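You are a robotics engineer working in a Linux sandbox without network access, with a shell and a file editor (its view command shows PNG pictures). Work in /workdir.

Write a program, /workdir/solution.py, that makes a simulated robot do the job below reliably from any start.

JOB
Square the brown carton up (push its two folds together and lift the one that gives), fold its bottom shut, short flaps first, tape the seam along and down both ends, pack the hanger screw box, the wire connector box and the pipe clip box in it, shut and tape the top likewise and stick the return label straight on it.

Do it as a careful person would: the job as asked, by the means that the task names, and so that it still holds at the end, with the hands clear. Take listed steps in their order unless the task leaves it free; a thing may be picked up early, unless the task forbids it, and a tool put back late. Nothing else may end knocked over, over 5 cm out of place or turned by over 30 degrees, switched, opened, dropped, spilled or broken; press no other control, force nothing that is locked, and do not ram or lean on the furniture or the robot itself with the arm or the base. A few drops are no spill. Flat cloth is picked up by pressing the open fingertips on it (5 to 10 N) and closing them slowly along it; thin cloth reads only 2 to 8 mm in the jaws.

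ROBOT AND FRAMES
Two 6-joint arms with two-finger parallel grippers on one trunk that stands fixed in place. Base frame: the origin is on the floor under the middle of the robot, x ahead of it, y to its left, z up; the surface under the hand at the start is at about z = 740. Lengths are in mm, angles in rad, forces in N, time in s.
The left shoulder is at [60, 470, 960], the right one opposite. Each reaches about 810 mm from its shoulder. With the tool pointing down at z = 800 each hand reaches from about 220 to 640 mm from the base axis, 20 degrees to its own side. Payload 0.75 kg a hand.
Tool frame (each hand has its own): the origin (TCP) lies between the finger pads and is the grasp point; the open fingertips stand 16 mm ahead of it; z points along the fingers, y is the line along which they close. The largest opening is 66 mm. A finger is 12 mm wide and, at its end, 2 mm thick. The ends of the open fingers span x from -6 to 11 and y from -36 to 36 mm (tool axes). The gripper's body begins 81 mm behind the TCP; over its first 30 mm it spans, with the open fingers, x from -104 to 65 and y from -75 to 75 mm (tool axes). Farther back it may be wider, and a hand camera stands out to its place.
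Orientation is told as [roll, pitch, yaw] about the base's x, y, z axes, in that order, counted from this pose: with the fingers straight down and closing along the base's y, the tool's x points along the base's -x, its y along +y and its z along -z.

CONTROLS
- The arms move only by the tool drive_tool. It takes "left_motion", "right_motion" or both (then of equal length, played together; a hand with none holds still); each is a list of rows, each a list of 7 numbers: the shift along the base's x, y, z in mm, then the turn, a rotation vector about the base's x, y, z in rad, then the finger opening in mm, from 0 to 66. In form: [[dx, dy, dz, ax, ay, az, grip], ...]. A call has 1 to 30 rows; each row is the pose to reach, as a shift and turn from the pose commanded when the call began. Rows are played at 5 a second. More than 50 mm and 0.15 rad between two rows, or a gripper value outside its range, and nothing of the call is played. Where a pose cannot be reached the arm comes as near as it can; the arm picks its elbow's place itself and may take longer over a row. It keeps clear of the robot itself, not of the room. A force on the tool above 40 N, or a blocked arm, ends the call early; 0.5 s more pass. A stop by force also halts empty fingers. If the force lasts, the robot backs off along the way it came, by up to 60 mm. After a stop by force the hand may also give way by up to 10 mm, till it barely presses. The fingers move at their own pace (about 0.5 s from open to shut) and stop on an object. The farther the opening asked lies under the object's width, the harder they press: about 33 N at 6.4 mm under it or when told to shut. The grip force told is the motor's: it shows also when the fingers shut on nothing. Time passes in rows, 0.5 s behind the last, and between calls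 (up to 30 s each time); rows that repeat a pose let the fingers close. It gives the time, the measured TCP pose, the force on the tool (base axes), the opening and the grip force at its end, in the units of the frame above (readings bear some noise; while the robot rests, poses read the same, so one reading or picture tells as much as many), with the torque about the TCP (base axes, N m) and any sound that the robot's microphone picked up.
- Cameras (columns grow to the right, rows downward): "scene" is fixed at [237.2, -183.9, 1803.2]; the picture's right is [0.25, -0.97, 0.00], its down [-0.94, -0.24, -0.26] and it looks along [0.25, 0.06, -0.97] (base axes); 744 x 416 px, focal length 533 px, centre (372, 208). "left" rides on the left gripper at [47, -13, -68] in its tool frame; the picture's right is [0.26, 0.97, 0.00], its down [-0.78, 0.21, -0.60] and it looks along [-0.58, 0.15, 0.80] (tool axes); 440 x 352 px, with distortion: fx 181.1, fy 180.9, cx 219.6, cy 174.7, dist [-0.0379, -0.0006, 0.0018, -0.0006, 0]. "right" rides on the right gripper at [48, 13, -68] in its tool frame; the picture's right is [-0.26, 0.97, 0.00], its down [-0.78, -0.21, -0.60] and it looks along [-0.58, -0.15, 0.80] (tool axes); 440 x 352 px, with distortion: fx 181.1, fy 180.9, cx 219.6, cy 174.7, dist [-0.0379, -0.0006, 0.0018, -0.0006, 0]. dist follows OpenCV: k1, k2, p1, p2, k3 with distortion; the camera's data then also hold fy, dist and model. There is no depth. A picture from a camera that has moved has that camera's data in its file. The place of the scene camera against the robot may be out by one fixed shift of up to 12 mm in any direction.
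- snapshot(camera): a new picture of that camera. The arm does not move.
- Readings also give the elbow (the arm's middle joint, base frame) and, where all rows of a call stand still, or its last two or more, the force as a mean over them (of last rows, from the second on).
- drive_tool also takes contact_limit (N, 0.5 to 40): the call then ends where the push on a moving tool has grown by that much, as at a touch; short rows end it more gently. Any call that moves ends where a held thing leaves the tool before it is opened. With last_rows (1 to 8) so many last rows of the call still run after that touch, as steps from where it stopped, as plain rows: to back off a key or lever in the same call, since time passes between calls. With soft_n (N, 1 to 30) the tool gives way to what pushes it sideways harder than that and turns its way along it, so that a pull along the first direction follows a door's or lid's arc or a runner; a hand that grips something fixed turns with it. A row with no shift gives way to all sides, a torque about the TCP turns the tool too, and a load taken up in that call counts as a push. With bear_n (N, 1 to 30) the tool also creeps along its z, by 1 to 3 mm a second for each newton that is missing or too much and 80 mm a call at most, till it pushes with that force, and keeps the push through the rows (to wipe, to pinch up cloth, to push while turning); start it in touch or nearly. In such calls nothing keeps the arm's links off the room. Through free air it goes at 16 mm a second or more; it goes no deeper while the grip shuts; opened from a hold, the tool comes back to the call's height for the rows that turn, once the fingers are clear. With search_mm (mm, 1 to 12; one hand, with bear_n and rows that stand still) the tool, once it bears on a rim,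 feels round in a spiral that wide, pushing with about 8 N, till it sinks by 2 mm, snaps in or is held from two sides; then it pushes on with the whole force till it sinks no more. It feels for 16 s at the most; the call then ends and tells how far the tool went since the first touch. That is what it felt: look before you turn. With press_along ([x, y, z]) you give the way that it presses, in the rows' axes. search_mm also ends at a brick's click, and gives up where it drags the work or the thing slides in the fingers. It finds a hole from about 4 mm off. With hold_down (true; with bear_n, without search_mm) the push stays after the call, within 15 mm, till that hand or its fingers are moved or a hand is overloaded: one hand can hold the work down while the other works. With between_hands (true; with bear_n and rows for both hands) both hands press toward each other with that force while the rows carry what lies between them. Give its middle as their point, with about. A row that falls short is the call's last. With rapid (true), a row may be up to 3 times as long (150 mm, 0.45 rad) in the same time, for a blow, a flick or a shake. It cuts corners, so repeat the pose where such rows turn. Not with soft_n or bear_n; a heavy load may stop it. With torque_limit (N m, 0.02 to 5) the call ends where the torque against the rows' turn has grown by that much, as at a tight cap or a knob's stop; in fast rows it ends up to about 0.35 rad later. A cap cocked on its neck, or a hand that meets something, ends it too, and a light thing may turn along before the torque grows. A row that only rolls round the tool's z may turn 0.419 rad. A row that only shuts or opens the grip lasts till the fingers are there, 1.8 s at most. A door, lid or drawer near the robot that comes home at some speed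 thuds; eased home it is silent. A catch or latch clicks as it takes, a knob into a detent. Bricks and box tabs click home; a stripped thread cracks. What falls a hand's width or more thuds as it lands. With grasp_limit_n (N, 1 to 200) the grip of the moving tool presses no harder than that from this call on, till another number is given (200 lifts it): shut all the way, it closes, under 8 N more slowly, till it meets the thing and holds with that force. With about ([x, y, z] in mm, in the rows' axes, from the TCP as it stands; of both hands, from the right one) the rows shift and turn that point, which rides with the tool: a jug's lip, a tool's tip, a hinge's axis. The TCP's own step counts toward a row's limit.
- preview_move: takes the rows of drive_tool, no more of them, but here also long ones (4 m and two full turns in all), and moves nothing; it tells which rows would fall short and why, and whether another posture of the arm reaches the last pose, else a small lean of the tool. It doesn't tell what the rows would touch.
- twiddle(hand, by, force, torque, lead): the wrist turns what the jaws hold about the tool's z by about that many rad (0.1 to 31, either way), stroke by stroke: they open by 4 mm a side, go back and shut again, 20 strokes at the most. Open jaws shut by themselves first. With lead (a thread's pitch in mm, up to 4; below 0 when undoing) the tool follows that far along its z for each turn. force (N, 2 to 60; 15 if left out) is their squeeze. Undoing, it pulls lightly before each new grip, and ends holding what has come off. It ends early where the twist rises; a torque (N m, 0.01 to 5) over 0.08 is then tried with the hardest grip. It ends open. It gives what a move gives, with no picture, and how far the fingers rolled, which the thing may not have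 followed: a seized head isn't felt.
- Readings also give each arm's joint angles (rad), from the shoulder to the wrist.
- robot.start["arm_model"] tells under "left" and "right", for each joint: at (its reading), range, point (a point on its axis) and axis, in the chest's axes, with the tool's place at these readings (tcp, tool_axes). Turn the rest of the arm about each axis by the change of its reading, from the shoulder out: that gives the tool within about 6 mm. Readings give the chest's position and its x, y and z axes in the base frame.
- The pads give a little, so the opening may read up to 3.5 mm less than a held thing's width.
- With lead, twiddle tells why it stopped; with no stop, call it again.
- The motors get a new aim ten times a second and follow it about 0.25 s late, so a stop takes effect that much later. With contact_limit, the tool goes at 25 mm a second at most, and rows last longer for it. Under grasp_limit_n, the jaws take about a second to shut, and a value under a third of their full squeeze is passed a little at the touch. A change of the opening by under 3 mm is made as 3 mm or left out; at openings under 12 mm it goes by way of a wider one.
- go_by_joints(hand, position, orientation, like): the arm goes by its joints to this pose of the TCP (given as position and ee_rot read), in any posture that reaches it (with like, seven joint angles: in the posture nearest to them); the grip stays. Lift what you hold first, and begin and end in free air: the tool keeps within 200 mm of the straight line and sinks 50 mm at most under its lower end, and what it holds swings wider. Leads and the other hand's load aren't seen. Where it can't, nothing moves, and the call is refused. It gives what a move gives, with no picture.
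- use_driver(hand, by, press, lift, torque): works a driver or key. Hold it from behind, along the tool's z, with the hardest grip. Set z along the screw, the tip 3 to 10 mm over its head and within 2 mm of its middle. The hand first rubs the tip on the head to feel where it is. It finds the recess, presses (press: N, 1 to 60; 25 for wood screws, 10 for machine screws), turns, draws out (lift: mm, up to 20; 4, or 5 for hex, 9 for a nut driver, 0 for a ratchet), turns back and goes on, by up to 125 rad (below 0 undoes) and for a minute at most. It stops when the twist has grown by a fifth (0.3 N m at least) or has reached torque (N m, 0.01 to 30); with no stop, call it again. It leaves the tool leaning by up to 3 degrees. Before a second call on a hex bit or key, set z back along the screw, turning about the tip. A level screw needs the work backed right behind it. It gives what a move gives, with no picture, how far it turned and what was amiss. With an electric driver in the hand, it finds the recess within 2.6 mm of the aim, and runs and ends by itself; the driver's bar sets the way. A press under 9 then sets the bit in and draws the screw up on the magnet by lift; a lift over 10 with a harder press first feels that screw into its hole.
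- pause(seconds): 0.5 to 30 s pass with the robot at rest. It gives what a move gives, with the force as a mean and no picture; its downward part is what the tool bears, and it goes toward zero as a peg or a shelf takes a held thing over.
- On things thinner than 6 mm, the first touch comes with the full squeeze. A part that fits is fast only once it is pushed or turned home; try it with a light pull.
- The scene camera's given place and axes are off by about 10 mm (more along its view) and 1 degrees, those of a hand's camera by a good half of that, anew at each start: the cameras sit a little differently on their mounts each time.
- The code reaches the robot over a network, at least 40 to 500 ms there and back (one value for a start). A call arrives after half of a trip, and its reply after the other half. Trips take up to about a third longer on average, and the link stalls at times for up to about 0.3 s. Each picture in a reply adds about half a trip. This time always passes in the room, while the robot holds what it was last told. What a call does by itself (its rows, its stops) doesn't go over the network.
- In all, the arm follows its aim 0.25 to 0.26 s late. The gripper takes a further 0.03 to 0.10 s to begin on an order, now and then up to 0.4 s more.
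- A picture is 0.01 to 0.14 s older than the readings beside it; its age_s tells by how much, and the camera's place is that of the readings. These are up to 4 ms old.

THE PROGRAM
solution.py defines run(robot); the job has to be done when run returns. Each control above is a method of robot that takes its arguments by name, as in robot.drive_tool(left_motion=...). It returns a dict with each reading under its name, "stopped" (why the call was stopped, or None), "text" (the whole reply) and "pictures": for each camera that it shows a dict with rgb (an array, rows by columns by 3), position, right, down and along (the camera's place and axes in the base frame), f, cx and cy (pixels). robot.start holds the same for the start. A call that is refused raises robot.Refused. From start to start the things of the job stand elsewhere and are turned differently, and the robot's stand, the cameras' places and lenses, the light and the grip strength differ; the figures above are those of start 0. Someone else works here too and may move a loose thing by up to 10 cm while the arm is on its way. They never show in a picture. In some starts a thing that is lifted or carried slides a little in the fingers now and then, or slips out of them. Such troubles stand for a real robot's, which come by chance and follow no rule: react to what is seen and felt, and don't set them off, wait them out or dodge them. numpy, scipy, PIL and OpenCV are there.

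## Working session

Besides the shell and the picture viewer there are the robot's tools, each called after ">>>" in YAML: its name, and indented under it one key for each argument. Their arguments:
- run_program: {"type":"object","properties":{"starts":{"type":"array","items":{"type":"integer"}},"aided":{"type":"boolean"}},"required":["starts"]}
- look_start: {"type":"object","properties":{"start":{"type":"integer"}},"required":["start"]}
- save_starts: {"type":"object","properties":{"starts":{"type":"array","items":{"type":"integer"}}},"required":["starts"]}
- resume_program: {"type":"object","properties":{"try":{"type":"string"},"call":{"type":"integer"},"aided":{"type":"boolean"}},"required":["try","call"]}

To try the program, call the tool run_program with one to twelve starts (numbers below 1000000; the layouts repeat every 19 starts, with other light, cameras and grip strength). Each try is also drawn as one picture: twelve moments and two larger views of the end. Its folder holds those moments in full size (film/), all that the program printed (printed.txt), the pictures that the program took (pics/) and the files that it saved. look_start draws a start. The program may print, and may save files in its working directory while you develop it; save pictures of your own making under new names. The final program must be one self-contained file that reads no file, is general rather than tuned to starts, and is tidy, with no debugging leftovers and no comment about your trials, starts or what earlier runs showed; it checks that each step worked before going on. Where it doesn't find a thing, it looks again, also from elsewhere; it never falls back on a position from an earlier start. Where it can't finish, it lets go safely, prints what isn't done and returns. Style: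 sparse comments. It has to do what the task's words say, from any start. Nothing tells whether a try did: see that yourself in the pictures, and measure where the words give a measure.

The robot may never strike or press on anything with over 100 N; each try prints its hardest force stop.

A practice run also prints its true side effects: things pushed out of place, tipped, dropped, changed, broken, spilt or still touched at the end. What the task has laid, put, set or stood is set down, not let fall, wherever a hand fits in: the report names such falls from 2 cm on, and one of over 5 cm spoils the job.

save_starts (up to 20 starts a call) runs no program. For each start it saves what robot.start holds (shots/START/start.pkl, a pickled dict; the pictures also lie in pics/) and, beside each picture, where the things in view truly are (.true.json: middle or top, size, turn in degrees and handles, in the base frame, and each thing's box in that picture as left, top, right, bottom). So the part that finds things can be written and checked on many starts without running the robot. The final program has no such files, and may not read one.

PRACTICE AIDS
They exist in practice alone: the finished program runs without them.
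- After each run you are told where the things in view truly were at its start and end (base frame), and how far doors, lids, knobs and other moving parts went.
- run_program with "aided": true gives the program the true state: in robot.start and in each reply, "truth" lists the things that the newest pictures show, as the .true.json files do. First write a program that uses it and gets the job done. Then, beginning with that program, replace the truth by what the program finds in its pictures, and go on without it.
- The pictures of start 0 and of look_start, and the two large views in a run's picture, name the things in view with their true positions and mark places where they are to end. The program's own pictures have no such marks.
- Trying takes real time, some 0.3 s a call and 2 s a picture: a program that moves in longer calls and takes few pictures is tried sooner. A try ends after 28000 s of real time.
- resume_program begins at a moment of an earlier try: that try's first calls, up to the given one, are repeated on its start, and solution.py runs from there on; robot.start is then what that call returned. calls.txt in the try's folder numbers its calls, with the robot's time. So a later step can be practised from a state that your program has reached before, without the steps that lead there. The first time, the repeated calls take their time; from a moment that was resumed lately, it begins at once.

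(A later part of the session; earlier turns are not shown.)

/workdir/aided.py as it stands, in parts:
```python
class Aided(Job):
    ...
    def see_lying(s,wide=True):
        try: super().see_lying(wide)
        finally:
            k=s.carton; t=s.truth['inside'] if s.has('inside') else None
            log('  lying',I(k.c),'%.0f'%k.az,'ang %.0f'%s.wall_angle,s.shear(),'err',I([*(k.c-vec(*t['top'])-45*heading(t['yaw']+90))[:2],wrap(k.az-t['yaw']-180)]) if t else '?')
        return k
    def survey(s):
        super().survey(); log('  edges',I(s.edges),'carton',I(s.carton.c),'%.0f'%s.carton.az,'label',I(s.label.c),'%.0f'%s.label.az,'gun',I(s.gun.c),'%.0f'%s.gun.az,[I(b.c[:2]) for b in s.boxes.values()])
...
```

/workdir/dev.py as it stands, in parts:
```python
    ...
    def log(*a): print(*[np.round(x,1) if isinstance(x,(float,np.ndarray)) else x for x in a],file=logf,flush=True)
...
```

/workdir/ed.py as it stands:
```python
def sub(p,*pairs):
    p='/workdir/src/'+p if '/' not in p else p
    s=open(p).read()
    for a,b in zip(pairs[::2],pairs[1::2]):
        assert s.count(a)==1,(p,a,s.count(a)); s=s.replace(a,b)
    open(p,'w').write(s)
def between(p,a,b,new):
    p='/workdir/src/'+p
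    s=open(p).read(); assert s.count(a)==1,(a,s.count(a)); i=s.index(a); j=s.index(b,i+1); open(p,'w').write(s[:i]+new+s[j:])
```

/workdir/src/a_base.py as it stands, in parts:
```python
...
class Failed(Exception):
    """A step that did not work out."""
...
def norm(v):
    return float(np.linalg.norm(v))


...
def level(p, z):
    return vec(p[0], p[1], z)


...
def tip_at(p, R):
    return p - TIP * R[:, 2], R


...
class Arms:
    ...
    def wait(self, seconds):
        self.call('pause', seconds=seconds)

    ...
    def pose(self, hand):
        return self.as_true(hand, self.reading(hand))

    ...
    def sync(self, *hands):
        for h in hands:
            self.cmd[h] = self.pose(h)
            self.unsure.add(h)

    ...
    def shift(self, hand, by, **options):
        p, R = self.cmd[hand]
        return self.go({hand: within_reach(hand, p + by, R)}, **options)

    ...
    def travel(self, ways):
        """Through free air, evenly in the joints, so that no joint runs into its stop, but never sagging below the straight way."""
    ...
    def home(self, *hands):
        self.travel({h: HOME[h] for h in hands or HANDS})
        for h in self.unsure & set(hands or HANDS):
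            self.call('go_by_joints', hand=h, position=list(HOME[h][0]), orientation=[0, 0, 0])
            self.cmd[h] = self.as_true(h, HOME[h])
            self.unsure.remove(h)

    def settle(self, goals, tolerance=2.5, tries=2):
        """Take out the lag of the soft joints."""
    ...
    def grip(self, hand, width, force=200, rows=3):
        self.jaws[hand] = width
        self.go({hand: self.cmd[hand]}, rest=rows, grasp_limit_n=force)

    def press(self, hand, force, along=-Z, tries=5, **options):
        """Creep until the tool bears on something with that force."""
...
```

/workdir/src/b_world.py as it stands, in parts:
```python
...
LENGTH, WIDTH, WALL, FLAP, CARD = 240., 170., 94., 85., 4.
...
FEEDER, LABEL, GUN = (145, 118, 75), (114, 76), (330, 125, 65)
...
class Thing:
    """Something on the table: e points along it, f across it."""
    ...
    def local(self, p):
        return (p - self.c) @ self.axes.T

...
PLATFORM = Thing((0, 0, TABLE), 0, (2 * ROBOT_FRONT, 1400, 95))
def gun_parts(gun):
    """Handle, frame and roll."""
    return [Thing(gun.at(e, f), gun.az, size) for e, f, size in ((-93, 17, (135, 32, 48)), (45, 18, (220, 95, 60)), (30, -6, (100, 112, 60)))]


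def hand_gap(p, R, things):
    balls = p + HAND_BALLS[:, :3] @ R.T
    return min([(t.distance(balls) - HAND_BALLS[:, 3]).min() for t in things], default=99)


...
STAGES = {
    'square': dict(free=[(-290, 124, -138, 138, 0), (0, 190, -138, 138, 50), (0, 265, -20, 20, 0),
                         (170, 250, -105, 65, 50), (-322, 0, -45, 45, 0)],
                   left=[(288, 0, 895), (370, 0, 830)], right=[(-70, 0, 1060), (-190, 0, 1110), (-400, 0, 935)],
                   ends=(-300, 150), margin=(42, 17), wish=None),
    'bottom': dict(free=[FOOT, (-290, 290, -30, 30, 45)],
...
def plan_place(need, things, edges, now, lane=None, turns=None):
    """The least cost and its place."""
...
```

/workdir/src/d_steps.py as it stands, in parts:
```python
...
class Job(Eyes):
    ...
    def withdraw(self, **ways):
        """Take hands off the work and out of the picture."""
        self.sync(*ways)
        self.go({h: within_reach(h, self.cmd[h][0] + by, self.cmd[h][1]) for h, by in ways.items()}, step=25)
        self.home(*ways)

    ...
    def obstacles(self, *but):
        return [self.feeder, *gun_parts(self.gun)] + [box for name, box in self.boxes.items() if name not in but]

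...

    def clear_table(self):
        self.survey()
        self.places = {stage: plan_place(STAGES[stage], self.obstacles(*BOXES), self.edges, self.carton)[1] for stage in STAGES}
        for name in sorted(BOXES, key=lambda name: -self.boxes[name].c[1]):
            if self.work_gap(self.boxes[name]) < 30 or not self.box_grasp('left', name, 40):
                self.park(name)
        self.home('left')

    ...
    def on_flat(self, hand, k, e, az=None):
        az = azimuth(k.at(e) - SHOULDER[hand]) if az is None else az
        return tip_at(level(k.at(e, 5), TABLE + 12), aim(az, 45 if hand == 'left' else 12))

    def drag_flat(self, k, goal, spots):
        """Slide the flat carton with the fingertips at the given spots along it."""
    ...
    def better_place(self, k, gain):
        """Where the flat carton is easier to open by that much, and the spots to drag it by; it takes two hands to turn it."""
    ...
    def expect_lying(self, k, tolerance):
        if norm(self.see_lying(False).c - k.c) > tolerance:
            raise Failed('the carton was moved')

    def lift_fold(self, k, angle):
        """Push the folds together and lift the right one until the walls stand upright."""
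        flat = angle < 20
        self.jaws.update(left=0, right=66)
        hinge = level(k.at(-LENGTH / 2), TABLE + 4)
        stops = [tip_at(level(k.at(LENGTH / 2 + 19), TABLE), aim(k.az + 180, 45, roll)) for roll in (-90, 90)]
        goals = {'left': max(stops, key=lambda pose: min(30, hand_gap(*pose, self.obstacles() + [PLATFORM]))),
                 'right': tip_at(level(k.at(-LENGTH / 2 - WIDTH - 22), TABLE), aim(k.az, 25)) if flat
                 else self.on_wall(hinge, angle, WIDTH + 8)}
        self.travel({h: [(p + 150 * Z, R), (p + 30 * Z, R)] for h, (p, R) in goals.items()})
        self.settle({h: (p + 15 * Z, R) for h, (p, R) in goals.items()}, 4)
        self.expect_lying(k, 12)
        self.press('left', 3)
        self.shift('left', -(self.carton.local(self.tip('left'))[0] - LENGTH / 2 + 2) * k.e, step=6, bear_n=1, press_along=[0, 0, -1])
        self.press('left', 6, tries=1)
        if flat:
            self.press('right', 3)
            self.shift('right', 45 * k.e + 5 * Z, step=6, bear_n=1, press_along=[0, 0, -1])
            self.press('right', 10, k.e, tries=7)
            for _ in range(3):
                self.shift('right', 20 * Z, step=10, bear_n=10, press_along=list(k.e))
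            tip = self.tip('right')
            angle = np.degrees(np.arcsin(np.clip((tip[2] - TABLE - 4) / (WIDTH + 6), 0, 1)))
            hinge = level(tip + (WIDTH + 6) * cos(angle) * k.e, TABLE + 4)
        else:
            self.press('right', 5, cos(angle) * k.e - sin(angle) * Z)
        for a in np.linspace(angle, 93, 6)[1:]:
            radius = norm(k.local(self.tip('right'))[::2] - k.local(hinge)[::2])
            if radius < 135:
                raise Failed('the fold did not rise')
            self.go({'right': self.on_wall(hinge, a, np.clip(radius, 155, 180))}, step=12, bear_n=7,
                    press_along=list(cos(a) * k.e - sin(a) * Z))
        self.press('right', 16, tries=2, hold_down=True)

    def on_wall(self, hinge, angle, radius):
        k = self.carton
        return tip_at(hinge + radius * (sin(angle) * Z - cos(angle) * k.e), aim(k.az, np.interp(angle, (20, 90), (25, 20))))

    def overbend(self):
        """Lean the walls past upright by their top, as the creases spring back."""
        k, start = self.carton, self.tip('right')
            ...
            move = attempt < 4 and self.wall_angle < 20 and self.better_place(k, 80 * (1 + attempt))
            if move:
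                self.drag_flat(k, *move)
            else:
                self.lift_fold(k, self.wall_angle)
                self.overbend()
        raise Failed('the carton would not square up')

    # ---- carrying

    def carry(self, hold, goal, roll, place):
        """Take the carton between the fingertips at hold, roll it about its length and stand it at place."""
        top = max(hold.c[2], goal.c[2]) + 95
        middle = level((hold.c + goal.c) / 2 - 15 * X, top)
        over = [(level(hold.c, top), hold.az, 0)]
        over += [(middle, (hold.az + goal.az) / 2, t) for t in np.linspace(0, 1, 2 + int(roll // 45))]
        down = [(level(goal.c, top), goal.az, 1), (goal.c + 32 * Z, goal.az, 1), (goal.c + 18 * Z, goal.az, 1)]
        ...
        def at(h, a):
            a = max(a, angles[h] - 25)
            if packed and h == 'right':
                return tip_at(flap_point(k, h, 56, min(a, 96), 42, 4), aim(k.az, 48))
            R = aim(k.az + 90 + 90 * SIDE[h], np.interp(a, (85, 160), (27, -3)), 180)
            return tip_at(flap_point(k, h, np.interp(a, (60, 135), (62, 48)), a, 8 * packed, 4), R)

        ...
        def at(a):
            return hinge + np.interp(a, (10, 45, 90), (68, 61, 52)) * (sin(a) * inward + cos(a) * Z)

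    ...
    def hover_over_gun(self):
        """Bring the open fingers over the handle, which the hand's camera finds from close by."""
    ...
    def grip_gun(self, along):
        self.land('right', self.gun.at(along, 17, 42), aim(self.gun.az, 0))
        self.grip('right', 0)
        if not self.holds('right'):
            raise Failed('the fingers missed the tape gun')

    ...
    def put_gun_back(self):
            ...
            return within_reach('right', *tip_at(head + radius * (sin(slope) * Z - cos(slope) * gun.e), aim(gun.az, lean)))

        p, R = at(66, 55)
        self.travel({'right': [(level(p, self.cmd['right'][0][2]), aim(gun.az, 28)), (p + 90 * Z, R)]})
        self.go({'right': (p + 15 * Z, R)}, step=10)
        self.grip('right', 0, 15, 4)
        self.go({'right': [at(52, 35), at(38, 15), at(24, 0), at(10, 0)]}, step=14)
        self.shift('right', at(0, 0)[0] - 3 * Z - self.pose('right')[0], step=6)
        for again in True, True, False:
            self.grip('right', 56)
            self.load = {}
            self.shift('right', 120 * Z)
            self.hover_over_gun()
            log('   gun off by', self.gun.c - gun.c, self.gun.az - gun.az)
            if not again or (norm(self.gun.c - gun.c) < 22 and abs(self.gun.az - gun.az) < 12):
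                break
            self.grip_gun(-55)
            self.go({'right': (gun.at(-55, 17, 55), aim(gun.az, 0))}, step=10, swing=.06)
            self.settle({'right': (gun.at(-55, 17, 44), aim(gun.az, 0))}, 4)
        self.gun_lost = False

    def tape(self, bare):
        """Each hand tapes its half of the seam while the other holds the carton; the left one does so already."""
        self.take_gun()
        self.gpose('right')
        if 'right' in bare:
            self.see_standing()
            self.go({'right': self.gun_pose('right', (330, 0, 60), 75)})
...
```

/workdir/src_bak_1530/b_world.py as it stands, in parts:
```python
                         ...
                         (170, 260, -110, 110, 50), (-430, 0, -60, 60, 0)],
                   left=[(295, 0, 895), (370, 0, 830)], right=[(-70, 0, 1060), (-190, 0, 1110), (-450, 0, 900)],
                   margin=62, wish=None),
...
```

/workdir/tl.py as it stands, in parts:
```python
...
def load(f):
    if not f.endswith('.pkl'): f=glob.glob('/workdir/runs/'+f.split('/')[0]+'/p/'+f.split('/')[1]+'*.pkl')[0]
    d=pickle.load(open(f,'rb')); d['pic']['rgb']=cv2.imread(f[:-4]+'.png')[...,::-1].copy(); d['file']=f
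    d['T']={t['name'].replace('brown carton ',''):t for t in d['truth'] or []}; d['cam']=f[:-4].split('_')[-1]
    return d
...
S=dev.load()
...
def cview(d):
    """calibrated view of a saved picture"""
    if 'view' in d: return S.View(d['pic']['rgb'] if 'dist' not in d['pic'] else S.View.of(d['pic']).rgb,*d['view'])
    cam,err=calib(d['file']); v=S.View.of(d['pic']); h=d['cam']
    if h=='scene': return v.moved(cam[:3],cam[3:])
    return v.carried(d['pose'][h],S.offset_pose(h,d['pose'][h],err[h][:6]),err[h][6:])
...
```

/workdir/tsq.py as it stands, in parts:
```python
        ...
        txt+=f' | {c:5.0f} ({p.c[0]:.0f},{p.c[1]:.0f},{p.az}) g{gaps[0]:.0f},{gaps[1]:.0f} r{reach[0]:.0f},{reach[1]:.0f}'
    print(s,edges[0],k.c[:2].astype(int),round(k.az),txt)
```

View /workdir/runs/111_start8/film.png

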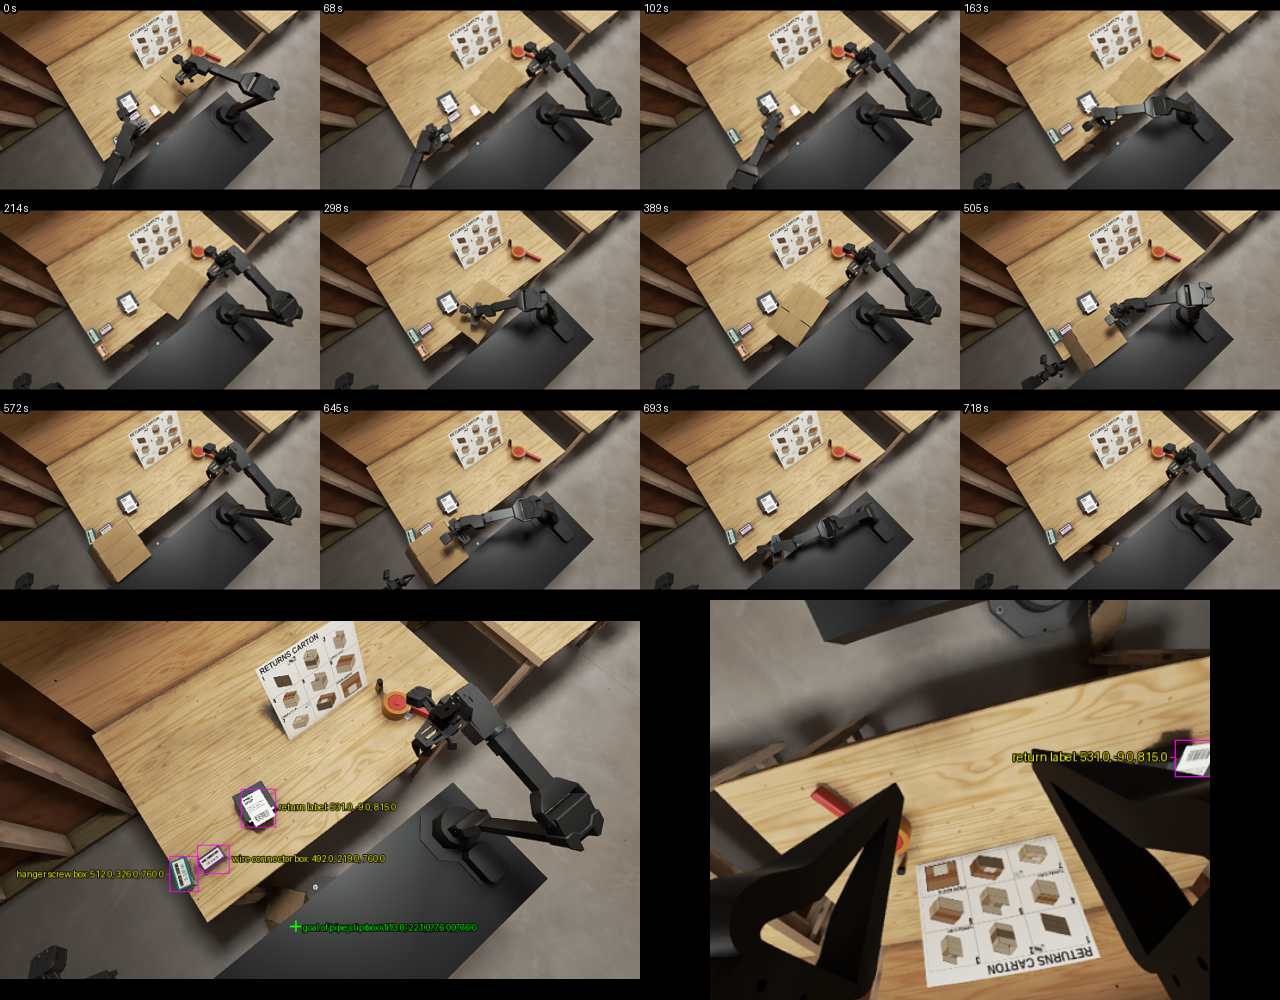

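```bash
cd /workdir && cat > /tmp/e5.py <<'E'
import sys; sys.path.insert(0,'/workdir')
from ed import *
sub('b_world.py',"(-290, 124, -138, 138, 0), (0, 190, -138, 138, 50), (0, 265, -20, 20, 0),","(-290, 134, -138, 138, 0), (0, 198, -138, 138, 50), (0, 270, -20, 20, 0),",
"(-322, 0, -45, 45, 0)]","(-430, 0, -40, 40, 0)]","(288, 0, 895)","(290, 0, 895)","(-400, 0, 935)","(-450, 0, 900)")
between('d_steps.py','    def lift_fold(self','    # ---- carrying','''    def lift_fold(self, k, angle):
        """Push the folds together and lift the right one until the walls stand upright."""
        flat = angle < 20
        self.jaws.update(left=0, right=66)
        hinge = level(k.at(-LENGTH / 2 + 15 * (not flat)), TABLE + 4)
        stops = [tip_at(level(k.at(LENGTH / 2 + 19), TABLE), aim(k.az + 180, 45, roll)) for roll in (-90, 90)]
        goals = {'left': max(stops, key=lambda pose: min(25, hand_gap(*pose, self.obstacles() + [PLATFORM]))),
                 'right': tip_at(level(k.at(-LENGTH / 2 - WIDTH - 22), TABLE), aim(k.az, 42)) if flat
                 else self.on_wall(hinge - 15 * k.e, angle, WIDTH + 15)}
        self.travel({h: [(p + 150 * Z, R), (p + 30 * Z, R)] for h, (p, R) in goals.items()})
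        self.settle({h: (p + 15 * Z, R) for h, (p, R) in goals.items()}, 4)
        self.expect_lying(k, 12)
        self.press('left', 6)
        if flat:
            self.press('right', 3)
            start = self.pose('right')
            self.shift('right', 60 * k.e + 5 * Z, step=6, bear_n=1, press_along=[0, 0, -1])
            self.press('right', 10, k.e, tries=7)
            for _ in range(3):
                self.shift('right', 20 * Z, step=10, bear_n=10, press_along=list(k.e))
            tip = self.tip('right')
            angle = np.degrees(np.arcsin(np.clip((tip[2] - TABLE - 4) / (WIDTH + 6), 0, 1)))
            hinge = level(tip + (WIDTH + 6) * cos(angle) * k.e, TABLE + 4)
        else:
            start = self.pose('right')
            self.press('right', 5, cos(angle) * k.e - sin(angle) * Z)
        for a in np.linspace(angle, 92, 6)[1:]:
            radius = norm(k.local(self.tip('right'))[::2] - k.local(hinge)[::2])
            if not 135 < radius < 192:
                self.go({'right': start}, step=12)
                raise Failed('the fold did not give')
            self.go({'right': self.on_wall(hinge, a, np.clip(radius, 155, 180))}, step=12, bear_n=7,
                    press_along=list(cos(a) * k.e - sin(a) * Z))
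        self.press('right', 14, tries=1, hold_down=True)

    def on_wall(self, hinge, angle, radius):
        k = self.carton
        return tip_at(hinge + radius * (sin(angle) * Z - cos(angle) * k.e), aim(k.az, np.interp(angle, (20, 90), (42, 20))))

    def overbend(self):
        """Lean the walls past upright by their top, as the creases spring back."""
        k, start = self.carton, self.tip('right')

        def top(a):
            return start + (WIDTH + 5) * ((sin(a) - 1) * Z - cos(a) * k.e)

        self.wall_angle = 90
        self.withdraw(left=80 * k.e + 110 * Z)
        self.sync('right')
        last = 90
        for a, force in (102, 18), (114, 14), (125, 10), (134, 9), (118, 3), (102, 1):
            if self.tip('right')[2] < TABLE + (WIDTH + 5) * sin(max(a, last)) - 25 and a > last:
                break
            way = (top(a) - top(last)) * (1 if a > last else (.5, .5, 1))
            self.shift('right', way + level(top(last) - self.tip('right'), 0) * (.6 * (a > last)), step=10, bear_n=force, press_along=[0, 0, -1])
            log('    ', a, k.local(self.tip('right')), k.local(top(a)))
            if a == 134:
                self.press('right', 12, tries=1)
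                self.wait(1)
            last = a
        self.withdraw(right=100 * Z - 25 * k.e)

    def square(self):
        for attempt in range(7):
            k = self.see_lying()
            if self.wall_angle > 74:
                return
            move = attempt < 5 and self.better_place(k, 80 * (1 + attempt) if self.wall_angle < 20 else 2000)
            if move:
                self.drag_flat(k, *move)
            else:
                self.lift_fold(k, self.wall_angle)
                self.overbend()
        raise Failed('the carton would not square up')

''')
sub('d_steps.py',"return tip_at(level(k.at(e, 5), TABLE + 12), aim(az, 45 if hand == 'left' else 12))","return tip_at(level(k.at(e, 5), TABLE + 8 + WIDTH * sin(self.wall_angle)), aim(az, 45 if hand == 'left' else 12))",
"""        for again in True, True, False:
            self.grip('right', 56)
            self.load = {}
            self.shift('right', 120 * Z)
            self.hover_over_gun()
            log('   gun off by', self.gun.c - gun.c, self.gun.az - gun.az)
            if not again or (norm(self.gun.c - gun.c) < 22 and abs(self.gun.az - gun.az) < 12):
                break
            self.grip_gun(-55)
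            self.go({'right': (gun.at(-55, 17, 55), aim(gun.az, 0))}, step=10, swing=.06)
            self.settle({'right': (gun.at(-55, 17, 44), aim(gun.az, 0))}, 4)
        self.gun_lost = False
""","""        self.grip('right', 56)
        self.load = {}
        self.shift('right', 120 * Z)
        self.slide_gun(gun)
        self.gun_lost = False

    def slide_gun(self, place):
        for again in True, True, False:
            gun = self.hover_over_gun()
            log('   gun off by', gun.c - place.c, gun.az - place.az)
            if not again or (norm(gun.c - place.c) < 22 and abs(gun.az - place.az) < 12):
                break
            self.grip_gun(-55)
            self.go({'right': (place.at(-55, 17, 55), aim(place.az, 0))}, step=10, swing=.06)
            self.settle({'right': (place.at(-55, 17, 44), aim(place.az, 0))}, 4)
            self.grip('right', 56)
            self.shift('right', 120 * Z)
""",
"""        self.survey()
        self.places =""","""        self.survey()
        self.make_room()
        self.places =""",
"    def clear_table(self):",'''    def make_room(self):
        """Where the tape gun cramps the flat carton, it is slid aside until it is needed."""
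        aside = Thing(self.gun.c - 90 * Y, self.gun.az, GUN)
        now, then = (plan_place(STAGES['square'], [self.feeder, *gun_parts(gun)], self.edges, self.carton)[0] for gun in (self.gun, aside))
        log('room', now, then)
        if now > then + 350 and not self.gun_place:
            self.gun_place = self.gun
            self.slide_gun(aside)
            self.home('right')

    def clear_table(self):''')
sub('/workdir/tsq.py',"    print(s,edges","""    aside=S.Thing(gun.c-90*S.Y,gun.az); c,p=S.plan_place(S.STAGES['square'],[feeder,*S.gun_parts(aside)],edges,k); txt=txt[:43]+f' ASIDE {c:.0f} ({p.c[0]:.0f},{p.c[1]:.0f},{p.az}) gunY-leftedge {gun.c[1]-edges[1]:.0f}'
    print(s,edges""")
E
python3 /tmp/e5.py; python3 tsq.py; python3 - <<'E'
import sys; sys.path.insert(0,'/workdir')
from tl import *
d=load('109_start8/0104'); v=cview(d)
for px in (571,95),(240,349),(109,133):
    r=v.axes.T@np.array([(px[0]-v.centre[0])/np.ravel(v.focal)[0],(px[1]-v.centre[1])/np.ravel(v.focal)[-1],1]); print(v.eye+r*(740-v.eye[2])/r[2])
E
```

```text
0 288 [ 513 -283] 90  |    79 (380,-240,90) g39,43 r532,393 |    ASIDE 66 (395,-270,95) gunY-leftedge -1050
1 276 [ 456 -156] 75  |    51 (365,-90,90) g41,41 r412,446 |     ASIDE 20 (390,-170,90) gunY-leftedge -1010
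2 232 [ 446 -211] 85  |    70 (355,-200,90) g28,30 r485,370 |    ASIDE 21 (390,-240,90) gunY-leftedge -1069
3 280 [ 560 -323] 96  |   143 (390,-260,95) g36,43 r540,444 |    ASIDE 129 (390,-290,95) gunY-leftedge -1082
4 280 [ 452 -374] 87  |    64 (350,-300,90) g46,51 r565,408 |    ASIDE 54 (375,-300,95) gunY-leftedge -1017
5 328 [ 520 -165] 90  |    76 (385,-140,90) g38,44 r461,428 |    ASIDE 45 (435,-210,85) gunY-leftedge -1047
6 184 [ 380 -302] 98  |  9211 (330,80,85) g-6,99 r330,557 |   16 ASIDE 3151 (330,-340,90) gunY-leftedge -983
7 226 [ 490 -387] 108  |   662 (330,-310,90) g17,58 r563,401 |    ASIDE 662 (330,-310,90) gunY-leftedge -1017
8 326 [ 449 -309] 101  |    88 (370,-290,90) g25,38 r567,415 |  3 ASIDE 88 (370,-290,90) gunY-leftedge -1070
9 290 [ 460 -228] 94  |   184 (375,-190,85) g16,17 r508,387 |    ASIDE 24 (390,-220,90) gunY-leftedge -1050
10 286 [ 555 -251] 85  |   178 (385,-240,85) g27,25 r552,371 |    ASIDE 117 (390,-260,90) gunY-leftedge -974
11 342 [ 451 -205] 97  |    34 (400,-130,90) g41,40 r465,446 |    ASIDE 2 (435,-200,90) gunY-leftedge -1053
12 284 [ 536 -283] 77  |   210 (345,-250,90) g28,33 r520,371 |    ASIDE 164 (375,-270,100) gunY-leftedge -1052
13 278 [ 450 -238] 95  |    24 (375,-230,90) g39,39 r521,383 |    ASIDE 17 (395,-270,90) gunY-leftedge -1095
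14 274 [ 449 -261] 76  |  4559 (335,-220,95) g2,-2 r477,376 |  11 ASIDE 420 (335,-280,90) gunY-leftedge -1050
15 274 [ 418 -253] 114  |    11 (380,-220,90) g47,39 r516,382 |    ASIDE 4 (385,-250,90) gunY-leftedge -1038
16 234 [ 420 -265] 90  |  2175 (330,-240,95) g7,7 r491,383 |    8 ASIDE 97 (350,-300,90) gunY-leftedge -1043
17 286 [ 511 -265] 99  |   170 (345,-250,90) g28,34 r520,371 |    ASIDE 129 (360,-300,95) gunY-leftedge -1046
18 328 [ 520 -165] 90  |    76 (385,-140,90) g38,44 r461,428 |    ASIDE 45 (435,-210,85) gunY-leftedge -1047
[   39.7 -1313.6   740. ]
[ 90.5 218.2 740. ]
[800.  145.8 740. ]
```

```bash
cd /workdir && wc -l src/*.py && cat cfg.py && cat aided.py dev.py && ls runs | tail -20
```

```text
   299 src/a_base.py
   149 src/b_world.py
   529 src/c_core.py
   161 src/c_eyes.py
  1027 src/d_steps.py
     9 src/e_run.py
  2174 total
exec(open('/workdir/aided.py').read())
import os
def main(s):
    if s.stepname.startswith('1'): whole(s,1,3)
    else: whole(s)
class Aided(Job):
    """Own perception throughout; the truth, where there is one, is only logged."""
    watch=0
    def snap(s,c): return s.view(c)
    def has(s,n): return n in getattr(s,'seen',())
    def tstand(s):
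        T={n:s.truth[n] for n in s.seen}; g=s.carton; cs=[]
        for n,t in T.items():
            if n.endswith('flap') and n.split()[0] in('front','back') and 'axis' in t and abs(t['axis'][2])<.2:
                pv=vec(*t['pivot']); az=wrap(azimuth(t['axis'])-90,180)+90; f=heading(az-90); cs.append((pv-np.sign((pv-g.c)@f)*87*f,az))
        if not cs: return None,{}
        k=Thing(level(np.mean([c for c,_ in cs],0),g.c[2]),np.mean([a for _,a in cs])); ang={}
        for n in FLAPS:
            m=f"{n} {'bottom' if g.c[2]>850 else 'top'} flap"
            if m in T:
                d=k.local(vec(*T[m]['pivot'])); ang[('left' if d[0]>0 else 'right') if n in('left','right') else ('back' if d[1]>0 else 'front')]=T[m]['now']
        return k,ang
    def shear(s): T=s.truth; return [T[k]['now'] if k!='back wall' else 180-T[k]['now'] for k in ('left wall','right wall','back wall') if s.has(k)][:1]
    def see_standing(s,*free):
        g=s.carton
        try: super().see_standing(*free)
        finally:
            k=s.carton; t,ang=s.tstand()
            log('  standing',I(k.c),'%.0f'%k.az,'moved',I((k.c-g.c)[:2]),'err',I([*(k.c-t.c)[:2],k.az-t.az]) if t else '?',' '.join(f"{n[0]}{'*'*(n in free)}{s.flaps[n]:.0f}/{ang.get(n,np.nan):.0f}".replace('/nan','') for n in FLAPS),s.shear())
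        return k
    def see_lying(s,wide=True):
        try: super().see_lying(wide)
        finally:
            k=s.carton; t=s.truth['inside'] if s.has('inside') else None
            log('  lying',I(k.c),'%.0f'%k.az,'ang %.0f'%s.wall_angle,s.shear(),'err',I([*(k.c-vec(*t['top'])-45*heading(t['yaw']+90))[:2],wrap(k.az-t['yaw']-180)]) if t else '?')
        return k
    def survey(s):
        super().survey(); log('  edges',I(s.edges),'carton',I(s.carton.c),'%.0f'%s.carton.az,'label',I(s.label.c),'%.0f'%s.label.az,'gun',I(s.gun.c),'%.0f'%s.gun.az,[I(b.c[:2]) for b in s.boxes.values()])
    def tgun(s,hand):
        t=s.truth['red tape gun']; c=vec(*t['centre']); h=vec(*t['handles'][0]); a=unit(c-h); R=s.pose(hand)[1]
        w=unit(np.cross(a,-SIDE[hand]*R[:,1])); u=turn(w,-10.3)@a; return h,np.stack([u,np.cross(w,u),w],1)
    def gst(s,tag,hand):
        txt=''
        if s.watch and s.truth:
            s.snap('scene'); k=s.tstand()[0]
            if s.has('red tape gun'):
                k=s.tk=k or getattr(s,'tk',s.carton); o,A=s.tgun(hand); txt=f"true {I(k.local(o+A@ROLLER_AT)*(SIDE[hand],1,1))} slope {np.degrees(np.arctan2(-A[2,0],-SIDE[hand]*A[:,0]@k.e)):.0f} carton {I(s.carton.local(k.c)[:2])}"
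        log('  ',str((tuple(round(x) for x in tag[0]),tag[1])),'est',I(s.roller(hand)),txt,'g%.0f'%s.opening(hand))
    def gpose(s,hand):
        if not(s.watch and s.truth): return
        s.snap('right')
        if s.has('red tape gun'):
            o,A=s.tgun(hand); R=s.pose(hand)[1]; log('   gun',hand,'true lean %.0f'%np.degrees(np.arctan2(A[:,0]@R[:,0],A[:,0]@R[:,2])),'off',I((o-s.tip(hand))@A),'held',I(s.held),'g%.0f'%s.opening(hand))
    def lab(s,tag):
        if not(s.watch and s.truth): return
        s.snap('scene'); k=s.tstand()[0] or s.carton
        if s.has('return label'): t=s.truth['return label']; log('  ',tag,I(k.local(vec(*t['centre']))),'yaw',round(wrap(t['yaw']+90-k.az,180)),'tilt',t['tilt'],s.sounds); s.sounds.clear()
def whole(job,first=0,last=99):
    for i,(words,*step) in list(enumerate(job.steps()))[first:last]:
        job.mark(f'{i} {words}')
        if not job.persist(*step): log('GAVE UP'); job.give_up(); return
    log('ALL DONE')
"""Harness: logging, truth, saving and resuming. Not part of the final program."""
import sys, os, glob, pickle, json, time, traceback, types
import numpy as np
np.set_printoptions(precision=1, suppress=True, linewidth=220)
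def source(): return '\n\n'.join(open(f).read() for f in sorted(glob.glob('/workdir/src/[a-z]_*.py')))
def load():
    m=types.ModuleType('sol'); sys.modules['sol']=m
    for f in sorted(glob.glob('/workdir/src/[a-z]_*.py')): exec(compile(open(f).read(),f,'exec'),m.__dict__)
    return m
def key(r): return '%.1f_%.0f_%.0f'%(r['clock'],r['left_position'][0],r['right_position'][0])
def run(robot):
    import cv2; cv2.setNumThreads(1)
    S=load(); cfg={}
    exec(compile(open('/workdir/cfg.py').read(),'cfg','exec'),S.__dict__)
    logf=open('log.txt','a'); t0=time.time()
    def log(*a): print(*[np.round(x,1) if isinstance(x,(float,np.ndarray)) else x for x in a],file=logf,flush=True)
    S.log=log; S.print=log
    I=lambda v:'('+','.join('%.0f'%x for x in v)+')'
    S.I=I
    class Dev(S.Aided if hasattr(S,'Aided') else S.Job):
        n=0; npic=0; verbose=True
        def call(s,control,**a):
            before={h:s.pose(h) for h in S.HANDS}
            t1=time.time(); c1=s.read['clock']; r=super().call(control,**a); s.n+=1; print(control,len(a.get('left_motion',a.get('right_motion',[]))),'bear_n' in a,round(s.read['clock']-c1,2),round(time.time()-t1,2),file=open('times.txt','a'))
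            if 'truth' in r and control=='snapshot':
                s.seen=[t['name'].replace('brown carton ','') for t in r['truth']]
                s.truth={**s.truth,**dict(zip(s.seen,r['truth']))}
            if control=='snapshot':
                s.npic+=1; c=a['camera']; who=[f.name for f in traceback.extract_stack() if f.filename.startswith('/workdir/src') or f.filename=='cfg']
                pic={k:v for k,v in r['pictures'][c].items() if k!='rgb'}
                import cv2; os.makedirs('p',exist_ok=True); cv2.imwrite(f'p/{s.n:04d}_{c}.png',r['pictures'][c]['rgb'][...,::-1])
                v=S.View.of({**pic,'rgb':r['pictures'][c]['rgb']}); v=v if s.camera is None else v.moved(s.camera[:3],s.camera[3:]) if c=='scene' else v.carried(s.reading(c),s.pose(c),s.errors[c][6:])
                pickle.dump(dict(view=(v.eye,v.axes,v.focal,v.centre),carton=hasattr(s,'carton') and (s.carton.c,s.carton.az),flaps=dict(s.flaps),held=getattr(s,'held',None),pic=pic,truth=r.get('truth'),who=who,pose={h:s.pose(h) for h in S.HANDS},jaws=dict(s.jaws),step=s.stepname),open(f'p/{s.n:04d}_{c}.pkl','wb'))
            if control=='drive_tool':
                ex={k:v for k,v in r.items() if k not in ('clock','stopped','text','pictures','truth','chest position','chest axes') and not k.startswith(('left_','right_')) and 'joints allow' not in k and 'stop' not in k}
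                txt=''
                for h in S.HANDS:
                    if h+'_motion' in a:
                        want=s.cmd[h][0]+np.array(a[h+'_motion'][-1][:3])
                        txt+=f" {h[0].upper()}{I(s.pose(h)[0])} lag{I(want-s.pose(h)[0])} F{I(s.force(h))} g{s.opening(h):.0f}"
                opt=''.join(f' {k[:4]}{v}' for k,v in a.items() if k in('bear_n','contact_limit'))
                bad=(' !!'+r['stopped'][:70] if r['stopped'] else '')+(' '+str(ex)[:150] if ex else '')
                print(f'#{s.n}{txt}{opt}{bad}',file=logf,flush=True)
            return r
    if robot.start['clock']>0:
        want=[float(x) for x in key(robot.start).split('_')]
        fs=sorted([f for f in glob.glob('/workdir/runs/*/st_*.pkl') if np.allclose([float(x) for x in f[:-4].split('_')[-3:]],want,atol=np.array([1.5,12,12]))],key=os.path.getmtime)
        if not fs: raise SystemExit('no state '+key(robot.start))
        job=Dev.__new__(Dev); job.__dict__.update(pickle.load(open(fs[-1],'rb'))); job.robot=robot; job.read=robot.start; job.__dict__.setdefault('unsure',set(S.HANDS))
    else:
        job=Dev(robot); job.truth={t['name'].replace('brown carton ',''):t for t in robot.start.get('truth',[])}; job.seen=list(job.truth); job.stepname=''
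    def mark(name):
        job.stepname=name
        pickle.dump({k:v for k,v in job.__dict__.items() if k not in('robot','mark')},open(f'st_{job.n}_{key(job.read)}.pkl','wb'))
        log(f'== {name} @call {job.n} pics {job.npic} clock {job.read["clock"]:.0f} real {time.time()-t0:.0f} cpu {time.process_time():.0f}')
    job.mark=mark
    try: S.main(job)
    except Exception: log(traceback.format_exc()[-900:])
    mark('end')
106_start2
106_start7
107_start1
107_start13
107_start14
107_start16
107_start17
107_start2
107_start3
107_start4
107_start5
107_start6
107_start7
107_start8
108_start13
109_start14
109_start7
109_start8
110_start13
111_start8
```

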